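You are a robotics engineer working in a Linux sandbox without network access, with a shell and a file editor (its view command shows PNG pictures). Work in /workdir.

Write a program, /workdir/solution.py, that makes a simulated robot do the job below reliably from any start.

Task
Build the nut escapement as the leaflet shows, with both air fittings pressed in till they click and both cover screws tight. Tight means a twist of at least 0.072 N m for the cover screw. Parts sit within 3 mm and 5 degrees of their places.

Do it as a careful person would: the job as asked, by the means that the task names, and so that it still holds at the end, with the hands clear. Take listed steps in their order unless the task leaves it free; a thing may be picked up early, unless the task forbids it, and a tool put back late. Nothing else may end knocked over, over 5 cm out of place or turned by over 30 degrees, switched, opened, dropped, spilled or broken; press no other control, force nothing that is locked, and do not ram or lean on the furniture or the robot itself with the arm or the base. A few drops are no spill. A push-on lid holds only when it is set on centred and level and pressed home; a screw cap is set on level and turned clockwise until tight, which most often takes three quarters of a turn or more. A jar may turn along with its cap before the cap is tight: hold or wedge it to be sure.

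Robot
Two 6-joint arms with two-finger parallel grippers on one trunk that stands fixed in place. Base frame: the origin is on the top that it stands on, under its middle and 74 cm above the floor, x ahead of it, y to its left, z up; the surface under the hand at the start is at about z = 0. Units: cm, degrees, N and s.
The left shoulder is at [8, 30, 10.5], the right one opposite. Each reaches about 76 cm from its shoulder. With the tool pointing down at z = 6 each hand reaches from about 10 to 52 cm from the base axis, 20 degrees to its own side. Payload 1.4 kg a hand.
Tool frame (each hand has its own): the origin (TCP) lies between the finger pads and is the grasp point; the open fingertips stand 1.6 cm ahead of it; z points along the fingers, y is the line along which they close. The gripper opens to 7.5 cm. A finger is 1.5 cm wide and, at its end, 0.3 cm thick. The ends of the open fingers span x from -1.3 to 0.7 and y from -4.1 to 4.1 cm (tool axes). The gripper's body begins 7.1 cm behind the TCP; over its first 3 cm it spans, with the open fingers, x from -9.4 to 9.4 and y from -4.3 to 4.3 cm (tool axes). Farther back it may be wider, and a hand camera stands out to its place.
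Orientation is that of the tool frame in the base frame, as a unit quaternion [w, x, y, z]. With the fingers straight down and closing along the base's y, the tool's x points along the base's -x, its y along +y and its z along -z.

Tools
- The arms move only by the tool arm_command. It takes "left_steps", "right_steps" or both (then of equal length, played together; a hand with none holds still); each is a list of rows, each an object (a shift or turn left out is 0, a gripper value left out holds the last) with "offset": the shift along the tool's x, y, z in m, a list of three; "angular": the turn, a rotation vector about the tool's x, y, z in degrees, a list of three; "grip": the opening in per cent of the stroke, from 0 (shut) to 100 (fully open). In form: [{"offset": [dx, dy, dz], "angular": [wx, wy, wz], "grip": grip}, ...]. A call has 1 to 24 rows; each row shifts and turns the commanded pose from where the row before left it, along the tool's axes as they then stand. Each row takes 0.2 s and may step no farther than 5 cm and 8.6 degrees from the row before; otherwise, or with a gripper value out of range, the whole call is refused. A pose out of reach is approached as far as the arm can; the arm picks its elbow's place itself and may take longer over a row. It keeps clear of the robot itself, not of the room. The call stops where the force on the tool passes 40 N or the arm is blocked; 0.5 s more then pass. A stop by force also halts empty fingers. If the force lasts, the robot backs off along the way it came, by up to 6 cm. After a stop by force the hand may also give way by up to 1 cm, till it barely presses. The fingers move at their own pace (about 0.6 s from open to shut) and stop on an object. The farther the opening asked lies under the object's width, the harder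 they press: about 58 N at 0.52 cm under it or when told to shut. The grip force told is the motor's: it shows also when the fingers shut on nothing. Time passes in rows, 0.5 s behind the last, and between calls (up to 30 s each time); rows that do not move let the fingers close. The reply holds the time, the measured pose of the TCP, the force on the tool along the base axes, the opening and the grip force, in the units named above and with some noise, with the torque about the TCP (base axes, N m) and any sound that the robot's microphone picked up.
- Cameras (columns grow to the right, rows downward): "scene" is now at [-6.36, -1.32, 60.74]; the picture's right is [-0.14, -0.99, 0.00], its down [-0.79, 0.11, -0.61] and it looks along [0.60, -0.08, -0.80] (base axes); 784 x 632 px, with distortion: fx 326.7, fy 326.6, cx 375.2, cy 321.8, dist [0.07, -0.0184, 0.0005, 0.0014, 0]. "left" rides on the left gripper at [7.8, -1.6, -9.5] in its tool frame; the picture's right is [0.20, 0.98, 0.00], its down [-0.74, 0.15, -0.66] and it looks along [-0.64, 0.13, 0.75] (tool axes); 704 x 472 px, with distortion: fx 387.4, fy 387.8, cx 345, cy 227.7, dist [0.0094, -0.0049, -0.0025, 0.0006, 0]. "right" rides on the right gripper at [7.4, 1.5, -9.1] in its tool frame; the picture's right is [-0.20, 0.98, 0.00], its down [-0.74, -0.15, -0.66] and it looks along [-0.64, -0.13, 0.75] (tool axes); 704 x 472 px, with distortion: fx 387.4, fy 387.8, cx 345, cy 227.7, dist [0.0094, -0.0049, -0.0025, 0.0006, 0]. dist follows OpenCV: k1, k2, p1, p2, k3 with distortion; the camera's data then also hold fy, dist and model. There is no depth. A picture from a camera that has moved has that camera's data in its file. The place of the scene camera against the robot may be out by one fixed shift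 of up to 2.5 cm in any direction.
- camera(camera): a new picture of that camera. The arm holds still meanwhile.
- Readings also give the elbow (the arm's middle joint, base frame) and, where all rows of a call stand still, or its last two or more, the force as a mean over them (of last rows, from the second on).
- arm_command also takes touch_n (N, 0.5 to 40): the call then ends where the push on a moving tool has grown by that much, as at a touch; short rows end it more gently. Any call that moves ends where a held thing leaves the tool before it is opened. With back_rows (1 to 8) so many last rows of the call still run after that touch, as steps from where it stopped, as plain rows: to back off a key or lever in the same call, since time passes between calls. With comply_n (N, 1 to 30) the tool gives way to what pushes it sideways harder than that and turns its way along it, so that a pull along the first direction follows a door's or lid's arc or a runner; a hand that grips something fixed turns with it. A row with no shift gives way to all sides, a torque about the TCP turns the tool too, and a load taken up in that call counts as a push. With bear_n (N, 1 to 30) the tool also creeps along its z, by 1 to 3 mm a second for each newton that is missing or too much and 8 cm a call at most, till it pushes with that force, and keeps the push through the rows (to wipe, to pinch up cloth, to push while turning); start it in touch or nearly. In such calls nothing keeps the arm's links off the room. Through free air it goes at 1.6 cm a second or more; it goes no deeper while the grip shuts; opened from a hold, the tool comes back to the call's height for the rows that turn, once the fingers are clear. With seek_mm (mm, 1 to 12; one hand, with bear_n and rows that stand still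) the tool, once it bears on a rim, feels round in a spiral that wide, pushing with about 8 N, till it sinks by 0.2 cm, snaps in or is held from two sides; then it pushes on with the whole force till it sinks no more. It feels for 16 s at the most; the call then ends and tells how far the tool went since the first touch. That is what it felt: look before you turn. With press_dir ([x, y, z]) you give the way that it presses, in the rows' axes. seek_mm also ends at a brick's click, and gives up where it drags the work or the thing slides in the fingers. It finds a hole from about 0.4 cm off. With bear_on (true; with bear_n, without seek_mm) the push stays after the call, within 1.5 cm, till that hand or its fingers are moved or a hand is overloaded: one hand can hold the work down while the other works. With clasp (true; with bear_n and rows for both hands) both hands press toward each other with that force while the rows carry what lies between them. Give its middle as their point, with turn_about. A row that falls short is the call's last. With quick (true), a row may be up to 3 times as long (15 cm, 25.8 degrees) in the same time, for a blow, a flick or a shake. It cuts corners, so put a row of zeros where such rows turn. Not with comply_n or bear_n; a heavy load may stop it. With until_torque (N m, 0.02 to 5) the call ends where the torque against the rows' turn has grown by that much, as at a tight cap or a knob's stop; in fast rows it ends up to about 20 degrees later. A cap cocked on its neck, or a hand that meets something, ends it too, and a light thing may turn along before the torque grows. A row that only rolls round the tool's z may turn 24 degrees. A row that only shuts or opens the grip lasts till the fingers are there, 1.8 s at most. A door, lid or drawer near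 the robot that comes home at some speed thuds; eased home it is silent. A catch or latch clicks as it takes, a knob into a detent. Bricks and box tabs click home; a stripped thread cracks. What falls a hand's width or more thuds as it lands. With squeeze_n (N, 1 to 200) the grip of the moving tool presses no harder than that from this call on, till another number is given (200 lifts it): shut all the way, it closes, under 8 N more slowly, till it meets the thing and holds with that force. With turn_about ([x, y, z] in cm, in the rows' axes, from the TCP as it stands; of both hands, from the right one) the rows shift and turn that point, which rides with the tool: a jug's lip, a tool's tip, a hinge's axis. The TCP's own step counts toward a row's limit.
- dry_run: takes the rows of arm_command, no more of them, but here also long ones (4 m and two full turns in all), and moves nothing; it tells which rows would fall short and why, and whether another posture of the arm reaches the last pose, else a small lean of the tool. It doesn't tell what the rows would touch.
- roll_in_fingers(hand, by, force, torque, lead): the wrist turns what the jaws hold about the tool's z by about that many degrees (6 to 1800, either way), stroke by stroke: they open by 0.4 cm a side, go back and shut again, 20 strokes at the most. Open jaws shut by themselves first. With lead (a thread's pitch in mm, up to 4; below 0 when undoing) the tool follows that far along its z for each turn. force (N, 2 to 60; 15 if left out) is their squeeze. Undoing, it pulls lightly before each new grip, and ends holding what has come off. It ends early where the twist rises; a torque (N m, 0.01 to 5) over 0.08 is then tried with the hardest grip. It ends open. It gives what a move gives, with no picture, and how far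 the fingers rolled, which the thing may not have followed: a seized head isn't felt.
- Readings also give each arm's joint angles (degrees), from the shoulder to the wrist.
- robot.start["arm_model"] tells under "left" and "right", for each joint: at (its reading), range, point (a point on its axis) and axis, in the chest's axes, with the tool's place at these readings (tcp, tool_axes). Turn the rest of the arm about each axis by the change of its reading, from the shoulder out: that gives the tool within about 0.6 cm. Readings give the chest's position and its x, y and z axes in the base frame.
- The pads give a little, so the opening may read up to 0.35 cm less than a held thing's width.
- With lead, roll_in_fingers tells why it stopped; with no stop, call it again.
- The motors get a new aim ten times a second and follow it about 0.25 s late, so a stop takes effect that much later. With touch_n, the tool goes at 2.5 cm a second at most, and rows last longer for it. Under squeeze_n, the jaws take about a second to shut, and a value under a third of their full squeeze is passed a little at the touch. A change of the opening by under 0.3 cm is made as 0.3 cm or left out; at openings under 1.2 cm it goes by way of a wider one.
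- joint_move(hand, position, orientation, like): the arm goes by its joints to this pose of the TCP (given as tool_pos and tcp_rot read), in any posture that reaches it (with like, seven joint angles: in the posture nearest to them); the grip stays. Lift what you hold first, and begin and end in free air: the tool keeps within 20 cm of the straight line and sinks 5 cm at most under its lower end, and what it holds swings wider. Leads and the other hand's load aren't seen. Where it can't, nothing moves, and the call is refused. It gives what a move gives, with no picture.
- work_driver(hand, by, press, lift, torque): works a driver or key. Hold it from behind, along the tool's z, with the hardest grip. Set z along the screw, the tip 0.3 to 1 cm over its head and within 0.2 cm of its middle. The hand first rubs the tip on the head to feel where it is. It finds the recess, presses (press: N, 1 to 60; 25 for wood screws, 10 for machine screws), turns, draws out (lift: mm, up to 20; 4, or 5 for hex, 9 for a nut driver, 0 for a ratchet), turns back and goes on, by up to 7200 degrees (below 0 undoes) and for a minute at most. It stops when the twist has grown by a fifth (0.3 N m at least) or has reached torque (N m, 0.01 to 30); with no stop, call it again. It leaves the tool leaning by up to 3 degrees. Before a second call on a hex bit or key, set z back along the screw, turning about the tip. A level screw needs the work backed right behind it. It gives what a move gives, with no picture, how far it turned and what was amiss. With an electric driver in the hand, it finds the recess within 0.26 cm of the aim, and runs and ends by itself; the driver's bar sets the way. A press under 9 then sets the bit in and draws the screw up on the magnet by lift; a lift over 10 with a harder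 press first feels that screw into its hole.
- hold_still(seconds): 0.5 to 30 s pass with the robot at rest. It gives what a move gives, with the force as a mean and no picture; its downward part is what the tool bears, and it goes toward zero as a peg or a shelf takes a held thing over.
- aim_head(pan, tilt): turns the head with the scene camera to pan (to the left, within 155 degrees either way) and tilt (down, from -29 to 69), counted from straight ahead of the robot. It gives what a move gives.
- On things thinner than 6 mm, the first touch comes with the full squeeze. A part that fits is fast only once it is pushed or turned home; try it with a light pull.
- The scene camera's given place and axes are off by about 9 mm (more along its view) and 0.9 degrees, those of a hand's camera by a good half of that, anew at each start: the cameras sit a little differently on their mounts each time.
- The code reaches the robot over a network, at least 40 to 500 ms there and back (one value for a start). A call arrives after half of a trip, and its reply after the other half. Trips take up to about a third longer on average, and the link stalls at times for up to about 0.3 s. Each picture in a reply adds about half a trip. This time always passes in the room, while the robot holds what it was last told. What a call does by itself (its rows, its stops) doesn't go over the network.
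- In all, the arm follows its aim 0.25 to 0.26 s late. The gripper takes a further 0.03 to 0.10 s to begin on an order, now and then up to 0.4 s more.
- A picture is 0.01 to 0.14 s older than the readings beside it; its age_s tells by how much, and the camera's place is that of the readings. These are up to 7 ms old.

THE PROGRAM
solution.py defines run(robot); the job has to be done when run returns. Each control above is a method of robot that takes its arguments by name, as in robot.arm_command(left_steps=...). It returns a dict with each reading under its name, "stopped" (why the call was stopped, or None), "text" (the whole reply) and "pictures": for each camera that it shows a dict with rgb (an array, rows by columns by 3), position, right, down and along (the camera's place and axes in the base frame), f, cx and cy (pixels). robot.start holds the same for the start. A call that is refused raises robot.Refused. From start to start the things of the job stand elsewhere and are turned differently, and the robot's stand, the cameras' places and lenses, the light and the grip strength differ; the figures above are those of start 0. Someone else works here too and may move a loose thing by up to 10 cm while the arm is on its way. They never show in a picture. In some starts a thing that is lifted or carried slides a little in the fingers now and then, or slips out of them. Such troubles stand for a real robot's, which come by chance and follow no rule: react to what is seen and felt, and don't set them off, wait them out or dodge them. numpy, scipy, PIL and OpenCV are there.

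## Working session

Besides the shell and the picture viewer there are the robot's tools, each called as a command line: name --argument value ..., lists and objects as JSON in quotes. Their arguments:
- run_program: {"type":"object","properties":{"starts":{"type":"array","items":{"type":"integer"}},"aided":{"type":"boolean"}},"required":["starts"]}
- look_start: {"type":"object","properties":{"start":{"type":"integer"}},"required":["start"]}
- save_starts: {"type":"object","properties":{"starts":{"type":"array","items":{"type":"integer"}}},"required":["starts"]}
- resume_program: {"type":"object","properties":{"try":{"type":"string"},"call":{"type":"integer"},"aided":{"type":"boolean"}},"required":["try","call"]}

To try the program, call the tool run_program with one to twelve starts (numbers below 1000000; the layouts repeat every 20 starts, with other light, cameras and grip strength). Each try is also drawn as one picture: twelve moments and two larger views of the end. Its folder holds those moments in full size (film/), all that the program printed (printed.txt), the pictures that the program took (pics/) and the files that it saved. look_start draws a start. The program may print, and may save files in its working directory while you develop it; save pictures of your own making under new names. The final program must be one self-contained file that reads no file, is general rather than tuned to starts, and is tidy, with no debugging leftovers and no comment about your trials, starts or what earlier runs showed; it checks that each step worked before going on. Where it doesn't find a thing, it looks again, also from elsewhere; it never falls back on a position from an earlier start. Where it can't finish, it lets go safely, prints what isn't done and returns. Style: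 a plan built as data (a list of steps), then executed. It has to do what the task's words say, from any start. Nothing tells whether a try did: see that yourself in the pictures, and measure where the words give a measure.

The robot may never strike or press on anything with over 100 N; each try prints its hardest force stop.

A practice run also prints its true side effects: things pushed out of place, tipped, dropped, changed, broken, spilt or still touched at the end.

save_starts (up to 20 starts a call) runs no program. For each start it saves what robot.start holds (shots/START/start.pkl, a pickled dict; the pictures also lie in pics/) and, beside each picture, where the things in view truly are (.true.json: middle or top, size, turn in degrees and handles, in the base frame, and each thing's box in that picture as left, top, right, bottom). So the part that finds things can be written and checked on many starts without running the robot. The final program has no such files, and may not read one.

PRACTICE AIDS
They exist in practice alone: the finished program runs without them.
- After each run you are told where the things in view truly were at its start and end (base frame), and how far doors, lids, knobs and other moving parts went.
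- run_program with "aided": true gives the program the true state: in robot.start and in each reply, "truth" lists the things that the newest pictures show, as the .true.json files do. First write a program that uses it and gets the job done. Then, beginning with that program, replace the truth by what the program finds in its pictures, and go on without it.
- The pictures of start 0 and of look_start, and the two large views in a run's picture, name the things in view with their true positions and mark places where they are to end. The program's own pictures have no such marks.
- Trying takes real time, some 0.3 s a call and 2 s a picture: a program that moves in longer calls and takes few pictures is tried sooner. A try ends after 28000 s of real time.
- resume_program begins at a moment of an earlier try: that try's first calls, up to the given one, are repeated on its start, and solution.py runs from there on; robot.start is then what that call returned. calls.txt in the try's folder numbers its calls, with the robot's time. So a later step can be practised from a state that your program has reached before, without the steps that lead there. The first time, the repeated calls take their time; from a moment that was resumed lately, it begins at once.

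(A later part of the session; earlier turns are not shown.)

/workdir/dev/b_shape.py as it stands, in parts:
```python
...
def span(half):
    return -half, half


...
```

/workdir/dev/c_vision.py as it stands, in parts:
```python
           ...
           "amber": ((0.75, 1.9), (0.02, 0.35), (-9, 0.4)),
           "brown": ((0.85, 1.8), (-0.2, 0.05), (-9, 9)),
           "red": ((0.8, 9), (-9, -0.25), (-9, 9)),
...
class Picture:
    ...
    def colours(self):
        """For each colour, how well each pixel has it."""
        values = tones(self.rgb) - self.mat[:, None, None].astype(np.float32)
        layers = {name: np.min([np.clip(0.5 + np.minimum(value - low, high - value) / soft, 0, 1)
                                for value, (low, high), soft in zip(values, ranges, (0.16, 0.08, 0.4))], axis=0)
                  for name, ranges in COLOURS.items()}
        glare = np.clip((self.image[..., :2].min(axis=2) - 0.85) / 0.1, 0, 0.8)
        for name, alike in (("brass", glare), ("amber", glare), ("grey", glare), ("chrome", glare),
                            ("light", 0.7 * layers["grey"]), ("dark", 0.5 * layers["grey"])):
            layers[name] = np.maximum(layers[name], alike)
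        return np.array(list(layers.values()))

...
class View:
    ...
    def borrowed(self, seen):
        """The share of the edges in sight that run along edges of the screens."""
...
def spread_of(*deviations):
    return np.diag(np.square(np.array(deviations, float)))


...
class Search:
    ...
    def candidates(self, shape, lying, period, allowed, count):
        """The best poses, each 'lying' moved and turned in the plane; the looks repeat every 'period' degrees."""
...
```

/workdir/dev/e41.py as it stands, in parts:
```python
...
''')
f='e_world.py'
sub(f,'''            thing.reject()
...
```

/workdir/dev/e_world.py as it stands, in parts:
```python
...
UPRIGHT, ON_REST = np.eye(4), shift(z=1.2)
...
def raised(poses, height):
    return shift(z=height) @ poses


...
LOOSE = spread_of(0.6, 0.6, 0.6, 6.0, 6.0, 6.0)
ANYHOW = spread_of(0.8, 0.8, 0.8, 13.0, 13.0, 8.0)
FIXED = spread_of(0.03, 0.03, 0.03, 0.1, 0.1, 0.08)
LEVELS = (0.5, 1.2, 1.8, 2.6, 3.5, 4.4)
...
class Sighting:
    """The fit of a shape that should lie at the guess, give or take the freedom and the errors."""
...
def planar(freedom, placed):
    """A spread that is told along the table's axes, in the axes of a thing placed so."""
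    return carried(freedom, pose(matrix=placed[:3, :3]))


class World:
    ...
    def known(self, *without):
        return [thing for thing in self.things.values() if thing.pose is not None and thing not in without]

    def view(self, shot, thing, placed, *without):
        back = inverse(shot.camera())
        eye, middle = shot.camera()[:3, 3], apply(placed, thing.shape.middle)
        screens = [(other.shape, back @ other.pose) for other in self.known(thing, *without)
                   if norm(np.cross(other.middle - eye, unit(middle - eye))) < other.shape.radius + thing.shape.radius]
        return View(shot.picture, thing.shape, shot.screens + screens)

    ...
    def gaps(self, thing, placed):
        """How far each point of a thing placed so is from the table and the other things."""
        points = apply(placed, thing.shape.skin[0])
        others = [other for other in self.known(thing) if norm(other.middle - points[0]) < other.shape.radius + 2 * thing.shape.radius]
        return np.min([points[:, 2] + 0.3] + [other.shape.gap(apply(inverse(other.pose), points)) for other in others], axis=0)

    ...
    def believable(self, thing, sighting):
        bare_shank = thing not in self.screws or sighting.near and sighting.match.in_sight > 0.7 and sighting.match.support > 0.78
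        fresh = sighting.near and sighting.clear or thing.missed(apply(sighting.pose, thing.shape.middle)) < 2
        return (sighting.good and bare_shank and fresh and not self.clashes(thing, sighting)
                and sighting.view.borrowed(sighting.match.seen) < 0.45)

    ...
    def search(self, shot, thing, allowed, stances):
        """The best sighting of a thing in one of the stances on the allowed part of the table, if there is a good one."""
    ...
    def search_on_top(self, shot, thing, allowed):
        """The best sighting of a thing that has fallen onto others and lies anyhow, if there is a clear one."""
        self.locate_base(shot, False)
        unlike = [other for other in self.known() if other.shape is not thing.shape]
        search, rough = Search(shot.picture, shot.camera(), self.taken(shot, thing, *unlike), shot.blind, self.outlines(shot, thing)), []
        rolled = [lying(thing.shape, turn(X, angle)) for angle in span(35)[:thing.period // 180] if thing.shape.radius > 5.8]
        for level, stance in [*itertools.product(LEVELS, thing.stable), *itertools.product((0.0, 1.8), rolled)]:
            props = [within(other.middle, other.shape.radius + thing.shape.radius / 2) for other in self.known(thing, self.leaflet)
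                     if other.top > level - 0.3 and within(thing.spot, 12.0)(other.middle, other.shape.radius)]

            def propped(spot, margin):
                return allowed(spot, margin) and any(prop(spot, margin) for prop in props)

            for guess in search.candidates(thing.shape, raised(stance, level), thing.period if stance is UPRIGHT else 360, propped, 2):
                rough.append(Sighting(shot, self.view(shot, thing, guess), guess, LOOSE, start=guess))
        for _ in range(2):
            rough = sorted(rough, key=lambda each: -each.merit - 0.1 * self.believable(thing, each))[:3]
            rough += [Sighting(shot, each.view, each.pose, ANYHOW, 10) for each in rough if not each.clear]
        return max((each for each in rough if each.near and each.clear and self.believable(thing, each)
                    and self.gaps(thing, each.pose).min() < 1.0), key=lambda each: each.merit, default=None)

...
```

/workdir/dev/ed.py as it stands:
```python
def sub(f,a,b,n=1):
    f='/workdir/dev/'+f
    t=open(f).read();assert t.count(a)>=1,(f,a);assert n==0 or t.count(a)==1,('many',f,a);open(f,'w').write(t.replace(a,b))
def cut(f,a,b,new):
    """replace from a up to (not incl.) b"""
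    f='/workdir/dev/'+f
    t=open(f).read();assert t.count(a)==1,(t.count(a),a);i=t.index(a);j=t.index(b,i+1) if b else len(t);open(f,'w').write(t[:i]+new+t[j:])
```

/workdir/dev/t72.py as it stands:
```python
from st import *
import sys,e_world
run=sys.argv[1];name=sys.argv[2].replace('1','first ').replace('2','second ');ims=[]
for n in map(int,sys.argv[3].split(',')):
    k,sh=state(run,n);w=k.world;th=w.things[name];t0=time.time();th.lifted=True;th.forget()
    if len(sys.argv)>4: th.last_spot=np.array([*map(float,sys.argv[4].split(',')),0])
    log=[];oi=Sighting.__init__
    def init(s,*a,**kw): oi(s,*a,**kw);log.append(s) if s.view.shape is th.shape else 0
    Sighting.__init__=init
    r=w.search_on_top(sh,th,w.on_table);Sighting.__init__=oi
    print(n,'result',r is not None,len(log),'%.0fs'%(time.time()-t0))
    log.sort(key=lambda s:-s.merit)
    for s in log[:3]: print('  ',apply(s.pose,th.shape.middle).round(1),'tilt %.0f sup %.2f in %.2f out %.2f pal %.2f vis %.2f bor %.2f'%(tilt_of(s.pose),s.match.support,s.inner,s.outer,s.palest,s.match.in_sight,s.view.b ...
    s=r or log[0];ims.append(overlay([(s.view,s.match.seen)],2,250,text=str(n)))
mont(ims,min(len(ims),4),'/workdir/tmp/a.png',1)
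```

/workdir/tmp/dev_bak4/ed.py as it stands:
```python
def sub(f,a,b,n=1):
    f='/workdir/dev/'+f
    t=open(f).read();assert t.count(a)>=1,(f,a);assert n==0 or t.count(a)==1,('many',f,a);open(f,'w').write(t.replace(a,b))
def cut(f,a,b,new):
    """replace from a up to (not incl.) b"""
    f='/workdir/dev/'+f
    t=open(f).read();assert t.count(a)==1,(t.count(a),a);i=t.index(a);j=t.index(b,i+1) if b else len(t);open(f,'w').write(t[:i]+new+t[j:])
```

View /workdir/tmp/b.png

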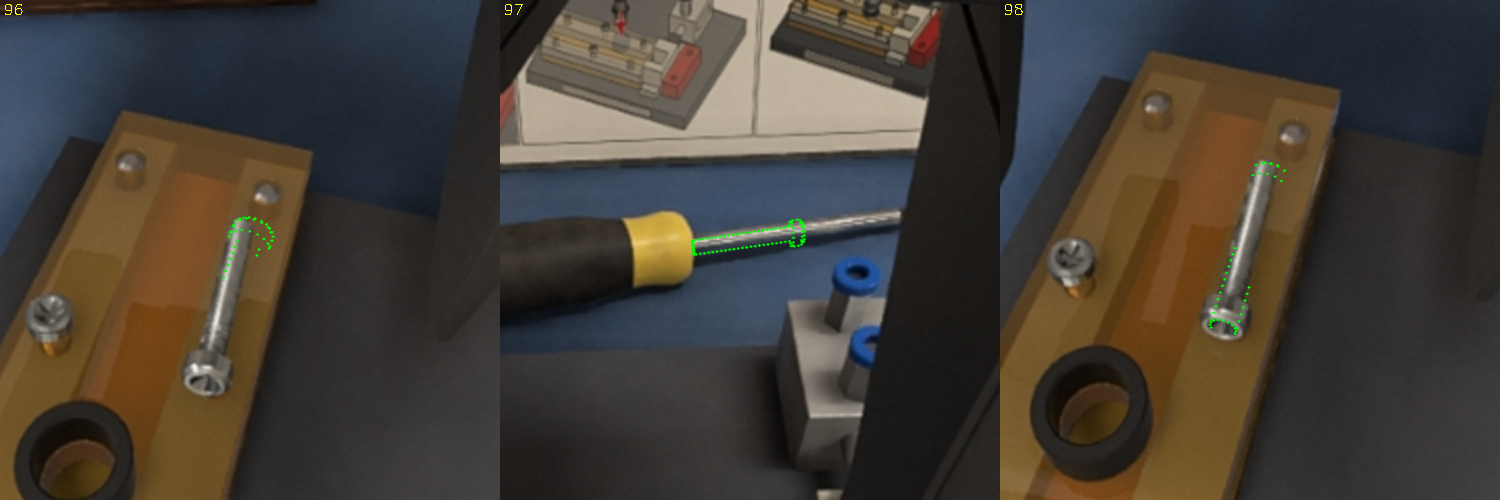

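View /workdir/tmp/a.png

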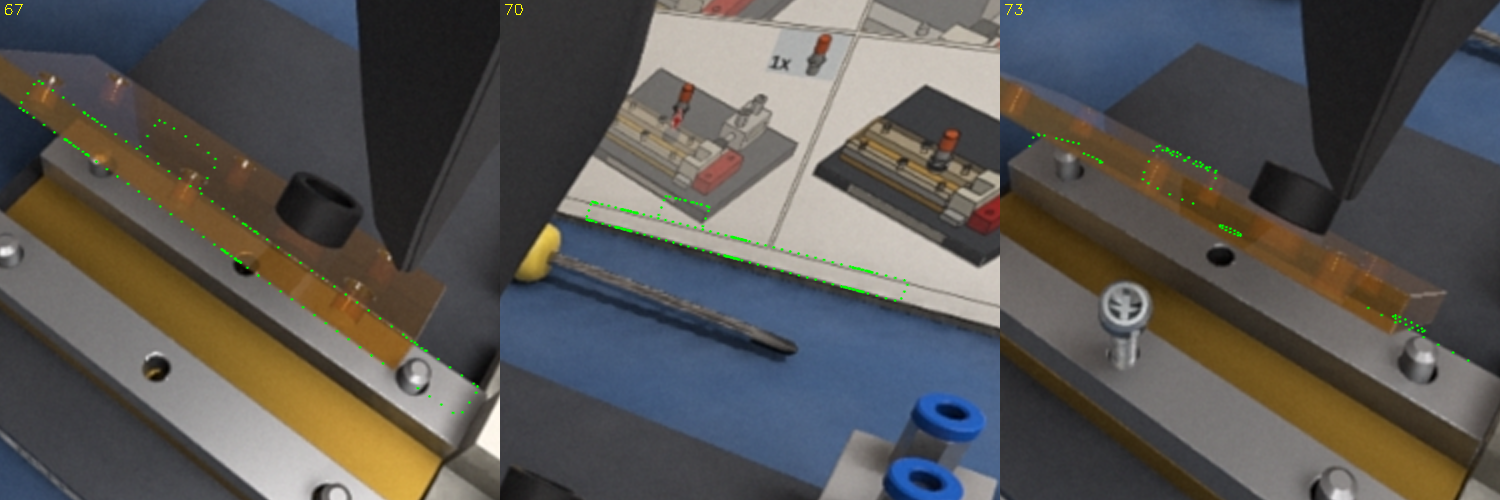

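```bash
cd /workdir/dev; cat > e42.py <<'E'
from ed import *
f='e_world.py'
sub(f,'''            for guess in search.candidates(thing.shape, raised(stance, level), thing.period if stance is UPRIGHT else 360, propped, 2):
                rough.append(Sighting(shot, self.view(shot, thing, guess), guess, LOOSE, start=guess))
        for _ in range(2):
            rough = sorted(rough, key=lambda each: -each.merit - 0.1 * self.believable(thing, each))[:3]
            rough += [Sighting(shot, each.view, each.pose, ANYHOW, 10) for each in rough if not each.clear]
''','''            for guess in search.candidates(thing.shape, raised(stance, level), thing.period if stance is UPRIGHT else 360, propped, 2 + 3 * small):
                rough.append(Sighting(shot, self.view(shot, thing, guess), guess, planar(PROPPED, guess) if small else LOOSE, start=guess))
        for _ in range(2):
            rough = sorted(rough, key=lambda each: -each.merit - 0.1 * self.believable(thing, each))[:3]
            rough += [Sighting(shot, each.view, each.pose, planar(4 * PROPPED, each.pose) if small else ANYHOW, 10)
                      for each in rough if not each.clear]
''')
sub(f,'''        unlike = [other for other in self.known() if other.shape is not thing.shape]
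''','''        unlike, small = [other for other in self.known() if other.shape is not thing.shape], thing.period <= 60
''')
sub(f,'''FIXED = spread_of''','''PROPPED = spread_of(0.4, 0.4, 0.06, 3.0, 3.0, 6.0)
FIXED = spread_of''')
E
python3 e42.py; python3 t72.py 029_start54 2screw 96,97,98,99,100
```

```text
96 result False 33 4s
   [31.1 26.3  4.7] tilt 88 sup 0.71 in 0.93 out 0.91 pal 0.93 vis 0.90 bor 0.51 True True clash False gap -0.07
   [31.2 26.4  4.5] tilt 92 sup 0.72 in 0.85 out 0.90 pal 0.85 vis 0.73 bor 0.34 True True clash False gap -0.38
   [31.2 26.4  4.5] tilt 92 sup 0.72 in 0.85 out 0.90 pal 0.85 vis 0.73 bor 0.34 True True clash False gap -0.38
97 result False 34 6s
   [44.3 19.9  2.9] tilt 86 sup 0.76 in 0.82 out 0.87 pal 0.82 vis 0.97 bor 0.09 True True clash False gap 0.84
   [45.6 17.1  2.2] tilt 86 sup 0.67 in 0.90 out 0.94 pal 0.90 vis 0.98 bor 0.06 True False clash False gap 0.56
   [44.8 17.3  2.9] tilt 88 sup 0.67 in 0.89 out 0.94 pal 0.89 vis 0.98 bor 0.05 True False clash False gap 1.70
98 result False 34 5s
   [31.2 26.3  4.6] tilt 92 sup 0.74 in 0.89 out 0.99 pal 0.89 vis 0.85 bor 0.45 True True clash False gap -0.33
   [31.2 26.3  4.6] tilt 91 sup 0.62 in 0.85 out 0.98 pal 0.85 vis 0.87 bor 0.23 True False clash False gap -0.33
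   [31.2 26.4  4.5] tilt 92 sup 0.67 in 0.85 out 0.98 pal 0.85 vis 0.74 bor 0.24 True False clash False gap -0.37
99 result True 33 6s
   [31.1 26.3  4.7] tilt 87 sup 0.85 in 0.84 out 0.87 pal 0.84 vis 0.95 bor 0.18 True True clash False gap -0.04
   [49.4 15.   3.4] tilt 81 sup 0.71 in 1.00 out 0.45 pal 1.00 vis 0.95 bor 0.17 True True clash False gap 2.14
   [43.9 20.9  3.8] tilt 85 sup 0.74 in 0.68 out 0.98 pal 0.68 vis 1.00 bor 0.04 True False clash False gap 1.60
100 result True 32 5s
   [31.1 26.2  4.6] tilt 91 sup 0.79 in 0.92 out 0.98 pal 0.92 vis 0.78 bor 0.35 True True clash False gap -0.23
   [31.1 26.4  4.6] tilt 90 sup 0.74 in 0.92 out 0.99 pal 0.92 vis 0.69 bor 0.31 True True clash False gap -0.23
   [32.8 27.6  4.8] tilt 84 sup 0.52 in 0.99 out 0.35 pal 0.99 vis 0.72 bor 0.33 False False clash False gap 0.15
```

View /workdir/tmp/a.png

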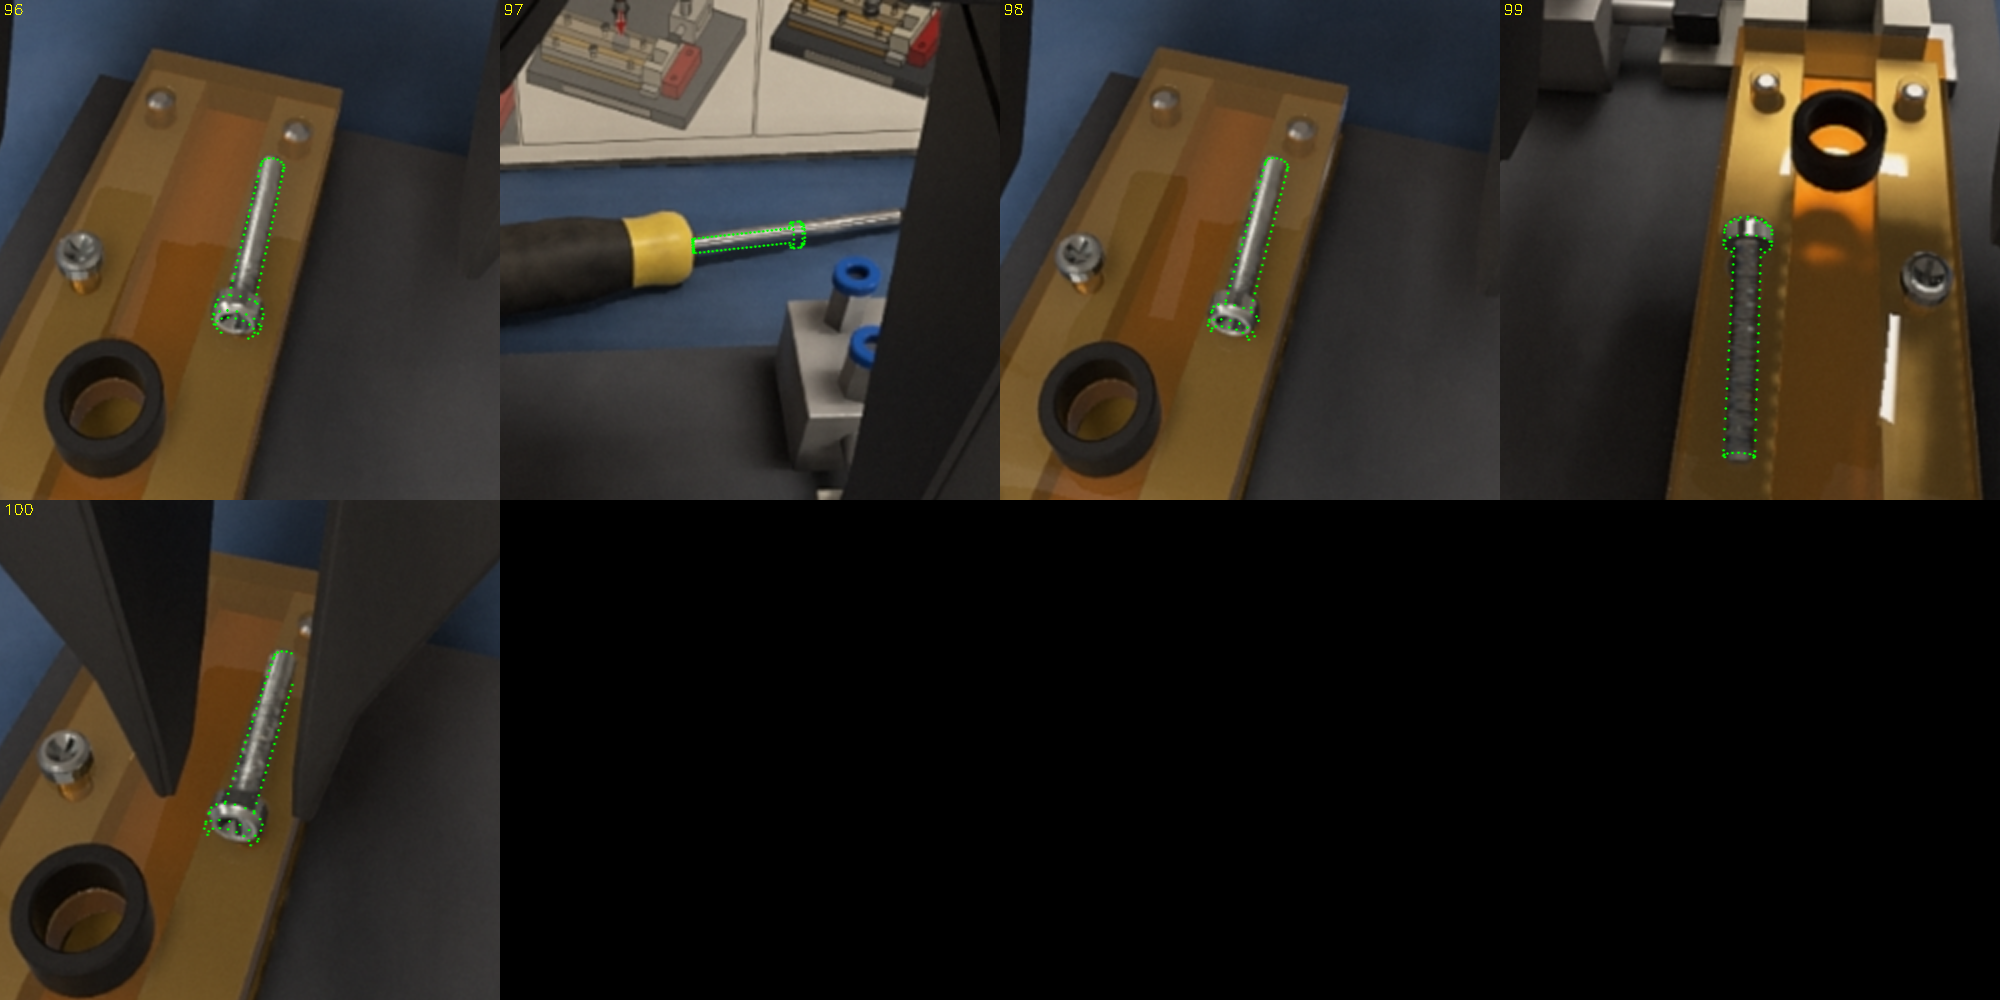

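```bash
cd /workdir/dev; cat > e43.py <<'E'
from ed import *
f='e_world.py'
sub(f,'''sighting.near and sighting.match.in_sight > 0.7 and sighting.match.support > 0.78
''','''sighting.near and sighting.match.in_sight > 0.7 and sighting.score > 0.8
''')
sub(f,'''                and sighting.view.borrowed(sighting.match.seen) < 0.45)''','''                and sighting.view.borrowed(sighting.match.seen) < (0.6 if sighting.inner * sighting.outer > 0.8 else 0.45))''')
sub(f,'''        return max((each for each in rough if each.near and each.clear and self.believable(thing, each)
                    and self.gaps(thing, each.pose).min() < 1.0), key=lambda each: each.merit, default=None)''','''        return max((each for each in rough if each.near and (each.clear or each.match.support > 0.77) and self.believable(thing, each)
                    and self.gaps(thing, each.pose).min() < (0.6 if small else 1.0)), key=lambda each: each.merit, default=None)''')
sub(f,'span(35)[','span(38)[')
sub(f,'''lies anyhow, if there is a clear one''','''lies anyhow, if there is a good one''')
f='c_vision.py'
sub(f,'''           "brown":''','''           "dim amber": ((0.68, 1.9), (-0.08, 0.35), (-9, 0.1)),
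           "brown":''')
sub(f,'''        for name, alike in (("brass", glare), ("amber", glare), ("grey", glare), ("chrome", glare),
''','''        for name, alike in (("brass", glare), ("amber", glare), ("grey", glare), ("chrome", glare), ("amber", 0.75 * layers["dim amber"]),
''')
E
python3 e43.py; python3 t72.py 029_start60 cover 67,68,69,70,73; grep -E "#6[5-9] " ../runs/029_start60/log.txt | cut -c1-120 | grep -v trim | head -30
```

```text
67 result True 23 13s
   [32.3 -3.9  4.2] tilt 43 sup 0.87 in 0.61 out 0.80 pal 0.58 vis 0.93 bor 0.01 True True clash False gap 0.09
   [32.3 -3.9  4.2] tilt 43 sup 0.87 in 0.61 out 0.80 pal 0.58 vis 0.93 bor 0.01 True True clash False gap 0.09
   [32.3 -3.8  4.1] tilt 43 sup 0.73 in 0.58 out 0.77 pal 0.58 vis 0.93 bor 0.01 True False clash False gap 0.04
68 result False 26 5s
   [58.3 -7.6  3.7] tilt 52 sup 0.89 in 0.65 out 0.77 pal 0.65 vis 0.21 bor 0.00 False False clash True gap -3.44
   [57.6 -8.   3.8] tilt 40 sup 0.91 in 0.53 out 0.81 pal 0.53 vis 0.20 bor 0.00 False False clash True gap -2.99
   [58.1 -7.8  3.8] tilt 48 sup 0.90 in 0.57 out 0.77 pal 0.57 vis 0.15 bor 0.00 False False clash True gap -3.28
69 result False 24 5s
   [ 55.1 -10.5   4.2] tilt 11 sup 0.83 in 0.33 out 0.94 pal 0.33 vis 0.09 bor 0.00 False False clash True gap -3.99
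   [ 55.1 -10.7   4.1] tilt 14 sup 0.82 in 0.31 out 0.90 pal 0.31 vis 0.09 bor 0.00 False False clash True gap -4.03
   [ 53.7 -10.1   1.1] tilt 37 sup 0.84 in 0.03 out 0.99 pal 0.03 vis 0.33 bor 0.18 False False clash True gap -1.68
70 result True 26 14s
   [32.3 -3.7  4.1] tilt 42 sup 0.81 in 0.61 out 0.84 pal 0.55 vis 0.61 bor 0.01 True False clash False gap 0.05
   [32.3 -3.7  4.1] tilt 42 sup 0.81 in 0.61 out 0.84 pal 0.55 vis 0.61 bor 0.01 True False clash False gap 0.05
   [32.3 -3.7  4.1] tilt 42 sup 0.82 in 0.60 out 0.84 pal 0.54 vis 0.61 bor 0.01 True False clash False gap 0.05
73 result True 26 15s
   [32.3 -3.6  4.2] tilt 42 sup 0.85 in 0.52 out 0.94 pal 0.49 vis 0.82 bor 0.04 True False clash False gap 0.17
   [32.3 -3.6  4.2] tilt 42 sup 0.85 in 0.52 out 0.94 pal 0.49 vis 0.82 bor 0.03 True False clash False gap 0.16
   [32.3 -3.6  4.2] tilt 42 sup 0.85 in 0.52 out 0.94 pal 0.49 vis 0.82 bor 0.03 True False clash False gap 0.16
 794.6 #65   seen cover [42.45 29.43  0.89] yaw -55 tilt 0 sup 0.88 in 0.77 out 0.98 vis 0.97 
 794.6 #65   seen cover rest [38.51 20.2   0.5 ] yaw 78 tilt 1 sup 0.84 in 0.94 out 0.98 vis 0.82 
 794.6 #65 SWEEP
 794.6 #65   plan cover ('left', array([0. , 0. , 0.4]), 'tilt 10', array([-0., 26., 97., 55., 10., 54.])) True None
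 799.0 #65 CLOSE_ON
 801.2 #66   seen cover [42.58 29.38  0.89] yaw -56 tilt 0 sup 0.90 in 0.80 out 0.99 vis 0.84 
 811.4 #66   closed True 4.73 4.8
 811.4 #66 ENTER
 818.5 #66   CALL arm_command stopped in row 13 (left hand): the held thing left the tool; the commanded pose is now the
 818.5 #66 SETBACK the cover slipped out of the fingers
 818.5 #66 RECOVER
 833.5 #67   base [ 0.18 -0.    0.04 -0.13 -0.17 -0.02] sup 0.84 in 0.85 out 0.98 vis 0.34 n 220 sd [0.007, 0.011, 0.017
 833.5 #67 SITS cover True [-0.06 -0.14 -0.04 -0.14  0.01 -0.22] sup 0.62
 833.5 #67 SWEEP
 837.6 #68   seen holder [ 44.33 -28.41   1.3 ] yaw 90 tilt 0 sup 0.92 in 0.93 out 0.99 vis 0.94 
 837.6 #68   forget sensor
 837.6 #68   seen holder [ 44.28 -28.41   1.3 ] yaw 90 tilt 0 sup 0.92 in 0.93 out 0.99 vis 0.94 
 837.6 #68   shows True [ 0.    0.   -0.    0.01  0.    8.19]
 837.6 #68   forget sensor
 837.6 #68 SWEEP
 837.6 #68   plan first screw ('right', array([0.  , 0.  , 3.65]), 'tilt 10', array([ 1., 25., 89., 51., -0., -8.])) Tru
 842.3 #68 CLOSE_ON
 844.2 #69   seen holder [ 44.27 -28.46   1.25] yaw 90 tilt 0 sup 0.92 in 0.95 out 0.99 vis 0.91 
 844.2 #69   shows True [ 0.    0.02 -0.01 -0.03  0.03 -0.59]
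 857.1 #69   closed True 0.77 0.88
 857.1 #69 ENTER
```

View /workdir/tmp/a.png

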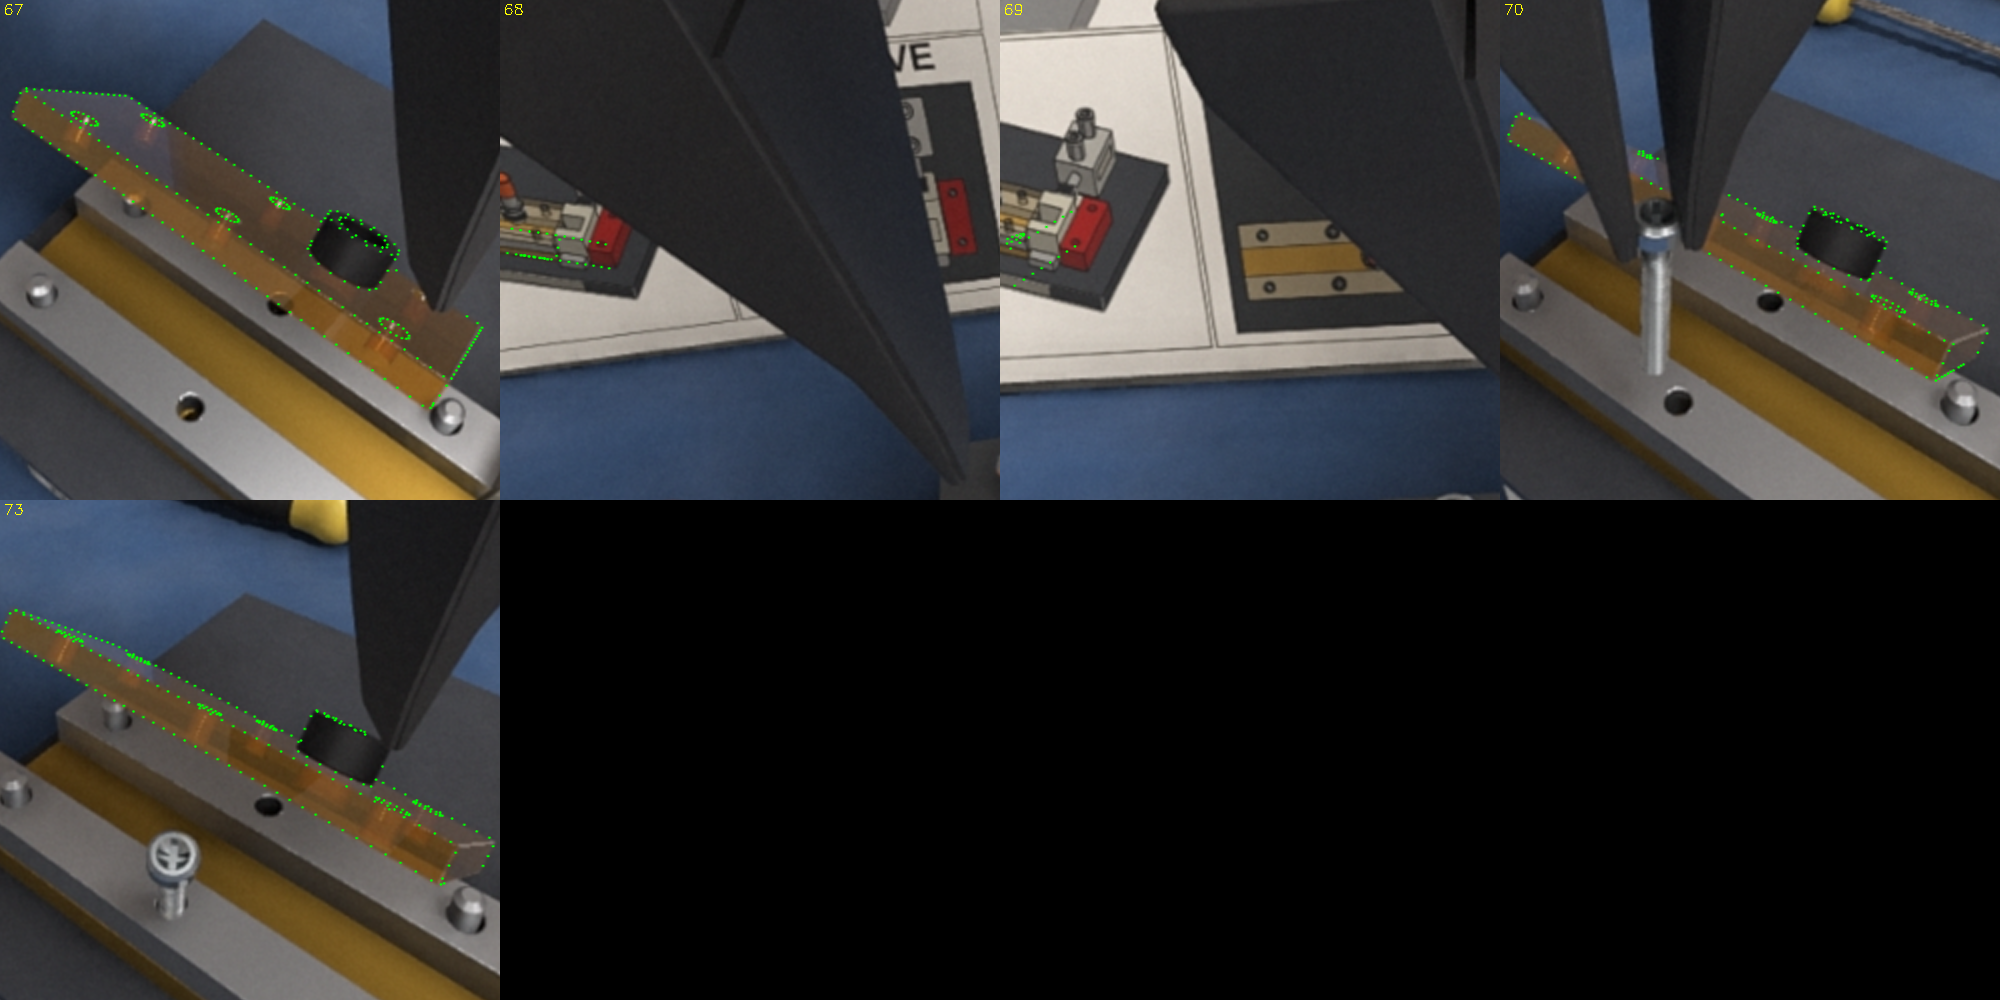

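```bash
cd /workdir/dev; python3 t50.py 029_start60 cover 67 LFP; python3 t50.py 029_start54 2screw 96,98,99 LFP; cat t53.py; cat t54.py
```

```text
67 r [32.3 -3.9  4.2] tilt 43 sup 0.87 in 0.61 pal 0.58 vis 0.93 bor 0.01 loose | ('r', [2.6, 0.0, 1.3], [1.0, 0.0, 0.0], 13, True) others ['sens'] 19s
96 l [31.1 26.3  4.8] tilt 89 sup 0.75 in 0.91 pal 0.91 vis 0.90 bor 0.50 loose | ('l', [0.0, 0.0, 3.65], [1.0, 0.0, 0.0], 0, False) others ['rest'] 8s
98 l [31.2 26.1  4.9] tilt 92 sup 0.74 in 0.89 pal 0.89 vis 0.85 bor 0.45 loose | ('l', [0.0, 0.0, 3.65], [1.0, 0.0, 0.0], 10, False) others ['rest'] 9s
99 l [31.1 26.3  4.8] tilt 87 sup 0.85 in 0.84 pal 0.84 vis 0.95 bor 0.18 loose | ('l', [0.0, 0.0, 3.65], [1.0, 0.0, 0.0], 0, False) others ['driv', 'sens'] 9s
# replay the looks up to the plate step with the new world; list sightings with truth
from st import *
from truth import things
from mock import tname
import sys,re
out=[]
for run in sys.argv[1].split(','):
    d=glob.glob(f'/workdir/runs/025_start{run}')[0];T=things(int(run)%20);L=open(d+'/log.txt').read()
    ns=sorted({int(m) for m in re.findall(r'#(\d+)   seen (?!leaf)',L)});last=int(re.search(r'#(\d+) (CLOSE_ON|SETBACK)',L).group(1))
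    sc=[n for n in range(1,12) if pickle.load(open(d+f'/s{n:03d}.pkl','rb'))['cam']=='scene'][-1]
    k0,sh0=state('025_start'+run,sc);k1,_=state('025_start'+run,ns[0]+1);w=k1.world
    for t in w.known(w.base): t.pose=None
    sh0.errors=w.errors;oa=w.accept;acc=[];w.accept=lambda t,s:(acc.append((t,s)),oa(t,s))
    w.find(sh0,w.missing());print(run,'scene missing',[t.name for t in w.missing()])
    for n in range(ns[0]+1,last+1):
        k,sh=state('025_start'+run,n)
        if sh.arm and n in ns:
            w.errors.values,w.errors.spread=k.world.errors.values,k.world.errors.spread;sh.errors=sh.arm.errors=w.errors
            w.review(sh,None)
    print(run,'then missing',[t.name for t in w.missing()])
    for t,s in acc:
        c=apply(s.pose,t.shape.middle);e=min([norm((c-x['centre'])[:2]) for x in T if x['name']==tname(t.name)] or [-1])
        out.append((run,0,bool(s.shot.arm),t.name.split()[-1],e,s.view.scale(s.match.seen),s.match.support,s.inner,s.outer,s.palest,s.match.in_sight,s.view.borrowed(s.match.seen),s.stance is None,c))
pickle.dump(out,open(f'/workdir/tmp/s53_{sys.argv[1][:2]}.pkl','wb'))
import pickle,numpy as np
np.set_printoptions(suppress=True,precision=2,linewidth=200)
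o=sum([pickle.load(open(f'/workdir/tmp/s53_{k}.pkl','rb')) for k in(40,52)],[])
print(len(o))
for r in o:
    if r[4]>2.5 or r[4]<0: print('FALSE' if r[4]>0 else '?',r[0],r[2:4],np.array(r[4:12]),r[12],r[13].round())
for nm in('fitting','sensor','cylinder','cover'):
  for arm in(False,True):
    a=np.array([(r[5],r[9]) for r in o if r[3]==nm and r[2]==arm and 0<=r[4]<2.5 and r[5]<11])
    if len(a): print(nm,arm,len(a),np.sort(a[:,1])[:8])
```

```bash
cd /workdir/dev; ls ../runs | grep ^025 | tr '\n' ' '; python3 t54.py | grep -c FALSE; python3 t54.py | head -1; (python3 t53.py 40,41,42,44,46,47 > ../tmp/r1.txt 2>&1 &) ; timeout 560 python3 t53.py 52,50,49,53,55,59 2>&1 | grep -v "missing \[\]"; sleep 10; grep -v "missing \[\]" ../tmp/r1.txt; python3 t54.py
```

```text
025_start40 025_start42 025_start44 025_start47 025_start50 025_start51 025_start52 025_start53 025_start55 025_start56 025_start57 025_start59 5
288
50 scene missing ['cover rest']
50 then missing ['cover rest']
Traceback (most recent call last):
  File "/workdir/dev/t53.py", line 8, in <module>
    d=glob.glob(f'/workdir/runs/025_start{run}')[0];T=things(int(run)%20);L=open(d+'/log.txt').read()
      ~~~~~~~~~~~~~~~~~~~~~~~~~~~~~~~~~~~~~~~~~~^^^
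IndexError: list index out of range
Traceback (most recent call last):
  File "/workdir/dev/t53.py", line 8, in <module>
    d=glob.glob(f'/workdir/runs/025_start{run}')[0];T=things(int(run)%20);L=open(d+'/log.txt').read()
      ~~~~~~~~~~~~~~~~~~~~~~~~~~~~~~~~~~~~~~~~~~^^^
IndexError: list index out of range
288
? 40 (False, 'leaflet') [-1.    3.78  0.96  0.95  0.6   0.95  1.    0.  ] False [63. -6. 14.]
? 40 (False, 'driver') [-1.    3.94  0.87  0.82  0.93  0.67  0.97  0.  ] False [48.  1.  1.]
? 40 (False, 'cylinder') [-1.    3.97  0.9   0.85  0.98  0.63  0.96  0.  ] False [ 25. -45.   1.]
? 42 (False, 'leaflet') [-1.    3.82  0.96  0.94  0.54  0.94  1.    0.  ] False [63. -0. 13.]
? 42 (False, 'driver') [-1.    4.14  0.89  0.76  1.    0.56  0.96  0.  ] False [45. -4.  2.]
FALSE 42 (False, 'rest') [12.08  4.3   0.92  0.99  0.56  0.99  0.47  0.42] False [34. 21.  1.]
? 44 (False, 'leaflet') [-1.    3.6   0.96  0.94  0.64  0.94  1.    0.  ] False [65. 14. 13.]
? 44 (False, 'holder') [-1.    3.79  0.93  0.82  0.98  0.82  1.    0.  ] False [ 49. -10.   1.]
FALSE 44 (False, 'cylinder') [2.52 3.89 0.87 0.78 0.97 0.4  1.   0.  ] False [ 38. -28.   1.]
? 47 (False, 'leaflet') [-1.    3.55  0.96  0.93  0.51  0.93  1.    0.  ] False [67. -3. 13.]
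? 47 (False, 'driver') [-1.    3.84  0.91  0.75  0.98  0.57  1.    0.  ] False [48. -6.  2.]
? 50 (False, 'leaflet') [-1.    3.86  0.96  0.94  0.58  0.94  1.    0.  ] False [65. -2. 14.]
? 50 (False, 'driver') [-1.    4.2   0.86  0.76  1.    0.62  0.96  0.  ] False [45. -2.  2.]
? 51 (False, 'leaflet') [-1.    3.93  0.96  0.94  0.61  0.94  1.    0.  ] False [60. 14. 13.]
? 51 (False, 'plate') [-1.    4.33  0.94  0.81  0.98  0.81  0.46  0.  ] False [19. 40.  2.]
FALSE 51 (False, 'rest') [3.23 4.28 0.92 0.93 0.75 0.93 0.4  0.  ] False [21. 39.  1.]
? 51 (True, 'plate') [-1.   16.18  0.94  0.96  0.98  0.96  0.66  0.01] False [19. 41.  2.]
? 51 (True, 'plate') [-1.   22.31  0.94  0.94  0.99  0.94  0.69  0.  ] False [19. 41.  2.]
? 52 (False, 'leaflet') [-1.    3.79  0.96  0.94  0.57  0.94  1.    0.  ] False [65. -7. 13.]
? 52 (False, 'driver') [-1.    4.13  0.88  0.78  0.99  0.63  0.96  0.  ] False [47. -3.  2.]
? 52 (False, 'rest') [-1.    4.94  0.9   0.87  0.97  0.87  0.38  0.05] False [18. 13.  0.]
? 53 (False, 'stand') [-1.    4.13  0.94  0.93  0.98  0.93  1.    0.  ] False [38. -2.  1.]
? 53 (False, 'holder') [-1.    3.83  0.93  0.9   0.94  0.9   1.    0.  ] False [47. -1.  1.]
FALSE 53 (True, 'rail') [ 4.54 14.37  0.95  0.84  0.97  0.84  0.52  0.  ] False [28. 46.  2.]
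FALSE 53 (True, 'rail') [ 4.67 18.55  0.95  0.79  0.99  0.79  0.71  0.01] False [29. 46.  2.]
? 55 (False, 'leaflet') [-1.    3.62  0.95  0.94  0.6   0.94  1.    0.  ] False [66.  3. 13.]
? 55 (False, 'driver') [-1.    4.    0.85  0.76  0.99  0.62  0.97  0.  ] False [45.  3.  2.]
? 56 (False, 'leaflet') [-1.    3.94  0.96  0.94  0.65  0.94  1.    0.  ] False [59. -4. 13.]
? 56 (False, 'driver') [-1.    4.15  0.9   0.8   0.92  0.62  0.96  0.  ] False [43. -4.  2.]
? 57 (False, 'leaflet') [-1.    4.7   0.96  0.93  0.55  0.93  0.88  0.  ] False [64.  4. 13.]
? 57 (False, 'driver') [-1.    4.96  0.89  0.81  0.85  0.71  0.97  0.  ] False [49.  9.  2.]
? 59 (False, 'leaflet') [-1.    4.57  0.96  0.93  0.6   0.93  1.    0.  ] False [61. -6. 13.]
? 59 (False, 'driver') [-1.    4.9   0.8   0.82  0.99  0.66  0.99  0.  ] False [44. -1.  2.]
fitting False 24 [0.06 0.07 0.07 0.07 0.1  0.13 0.17 0.18]
sensor False 12 [0.24 0.25 0.27 0.28 0.3  0.31 0.31 0.31]
cylinder False 10 [0.34 0.35 0.36 0.39 0.41 0.44 0.48 0.5 ]
cover False 9 [0.09 0.1  0.2  0.24 0.28 0.34 0.36 0.5 ]
```

```bash
cd /workdir/dev; (python3 t53.py 40,42,44,47,50,51 > ../tmp/r1.txt 2>&1 &) ; timeout 560 python3 t53.py 52,53,55,56,57,59 2>&1 | grep -v "missing \[\]"; sleep 20; grep -v "missing \[\]" ../tmp/r1.txt; python3 t54.py | grep -v "^?"
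```

```text
53 scene missing ['plate', 'second rail', 'plate rest']
57 scene missing ['plate rest']
288
FALSE 42 (False, 'rest') [12.08  4.3   0.92  0.99  0.56  0.99  0.47  0.42] False [34. 21.  1.]
FALSE 44 (False, 'cylinder') [2.52 3.89 0.87 0.78 0.97 0.4  1.   0.  ] False [ 38. -28.   1.]
FALSE 51 (False, 'rest') [3.23 4.28 0.92 0.93 0.75 0.93 0.4  0.  ] False [21. 39.  1.]
FALSE 53 (False, 'rail') [25.84  3.26  0.78  0.55  0.92  0.55  1.    0.  ] False [50. 50.  0.]
FALSE 53 (True, 'rail') [ 4.55 14.37  0.95  0.84  0.97  0.84  0.52  0.  ] False [28. 46.  2.]
FALSE 53 (True, 'rail') [ 4.68 18.55  0.95  0.79  0.99  0.79  0.72  0.01] False [29. 46.  2.]
fitting False 24 [0.06 0.07 0.07 0.07 0.1  0.13 0.17 0.18]
sensor False 12 [0.27 0.28 0.3  0.31 0.31 0.32 0.33 0.36]
cylinder False 10 [0.34 0.35 0.36 0.39 0.41 0.44 0.48 0.5 ]
cover False 10 [0.09 0.1  0.2  0.24 0.28 0.34 0.35 0.36]
```

```bash
cd /workdir/dev; grep -n "^class Arm" -A62 d_arm.py; grep -n camera ../runs/029_start54/calls.txt | sed -n '92,97p' | cut -c1-100; grep -n camera ../runs/029_start60/calls.txt | sed -n '66,67p' | cut -c1-100; ls x_*; head -3 ../runs/029_start54/calls.txt | cut -c1-150
```

```text
87:class Arm:
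88-    """One arm. 'joints' is where the motors are and 'aim' where they are told to be."""
89-
90-    def __init__(self, robot, side, errors):
91-        self.robot, self.side, self.errors = robot, side, errors
92-        points = np.array(robot.start["arm_model"][side]["point"]) + robot.start["chest position"]
93-        self.shoulder = np.array([points[0, 0], points[0, 1], points[1, 2]])
94-        self.outward = 1.0 if side == "left" else -1.0
95-        self.joints, self.play = None, 0.0
96-        self.read(robot.start)
97-        self.aim, self.aim_known = self.joints.copy(), False
98-        self.lag = np.c_[np.zeros(6), FRICTION_LAG]
99-        self.lag_spread = np.array([np.diag([0.3, 0.25 * friction]) ** 2 for friction in FRICTION_LAG])
100-        self.camera = self.stated_camera = inverse(self.reading) @ stated_pose(robot.start["pictures"][side])
101-        self.held, self.heard = None, ""
102-
103-    def read(self, reply):
104-        w, x, y, z = reply[self.side + "_tcp_rot"]
105-        self.reading = pose(reply[self.side + "_tool_pos"], Rotation.from_quat([x, y, z, w]).as_matrix())
106-        joints = joint_angles(self.shoulder, self.reading)
107-        told = np.delete(reply[self.side + "_joint angles"], 2) - 90.0 * np.eye(6)[4]
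108-        told[[0, 4, 5]] *= -self.outward
109-        sharpness = joint_effects(self.shoulder, joints, self.reading[:3, 3]) * np.array([[4.0]] * 3 + [[1.0]] * 3)
110-        joints += np.linalg.solve(sharpness.T @ sharpness + np.eye(6), told - joints)
111-        self.note(joints)
112-        self.reply, self.opening = reply, reply[self.side + "_opening"]
113-        self.force = np.array(reply[self.side + "_wrist_force"])
114-
115-    def read_picture(self, picture):
116-        """The arm may have crept since the last reply, and the camera's data tell where to."""
117-        self.reading = stated_pose(picture) @ inverse(self.stated_camera)
118-        self.note(joint_angles(self.shoulder, self.reading))
119-
120-    def note(self, joints):
121-        if self.joints is not None:
122-            self.play = float(np.clip(self.play + self.joints[0] - joints[0], -AZIMUTH_PLAY, AZIMUTH_PLAY))
123-            self.errors.drift(self.side, joints - self.joints)
124-        self.joints = joints
125-
126-    def links(self):
127-        return self.joints + self.play * np.eye(6)[0]
128-
129-    def true_pose(self, links=None, errors=None):
130-        lasting, passing, mount, hand = (self.errors.values if errors is None else errors)[ERRORS[self.side]].reshape(4, 6)
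131-        q = (self.links() if links is None else links) + lasting + passing
132-        return shift(*self.shoulder) @ from_twist(mount) @ tool_pose(np.zeros(3), q) @ from_twist(hand)
133-
134-    def links_for(self, tool):
135-        lasting, passing, mount, hand = self.errors.values[ERRORS[self.side]].reshape(4, 6)
136-        plain = inverse(shift(*self.shoulder) @ from_twist(mount)) @ tool @ inverse(from_twist(hand))
137-        return joint_angles(np.zeros(3), plain) - lasting - passing
138-
139-    def links_near(self, tool):
140-        """Link angles for that place of the TCP, with the tool leaning outward as far as the wrist needs it."""
141-        sideways = np.cross(unit((tool[:3, 3] - self.shoulder) * (1, 1, 0)), Z)
142-        for _ in range(8):
143-            links = self.links_for(tool)
144-            excess = max(links[3] - JOINT_HIGH[3], JOINT_LOW[2] - links[2]) + 1.5
145-            if excess < 0.3:
146-                break
147-            tool = pose(tool[:3, 3], rotation(sideways * min(0.4 * excess, 6.0)) @ tool[:3, :3])
148-        return np.clip(links, JOINT_LOW, JOINT_HIGH)
149-
697:697 1219.7 s camera
724:724 1257.4 s camera
732:732 1268.3 s camera
739:739 1277.0 s camera
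763:763 1323.5 s camera
767:767 1330.3 s camera
443:443 801.6 s camera
458:458 833.8 s camera
x_debug.py
1 1.0 s joint_move
2 3.9 s arm_command
3 4.1 s camera
```

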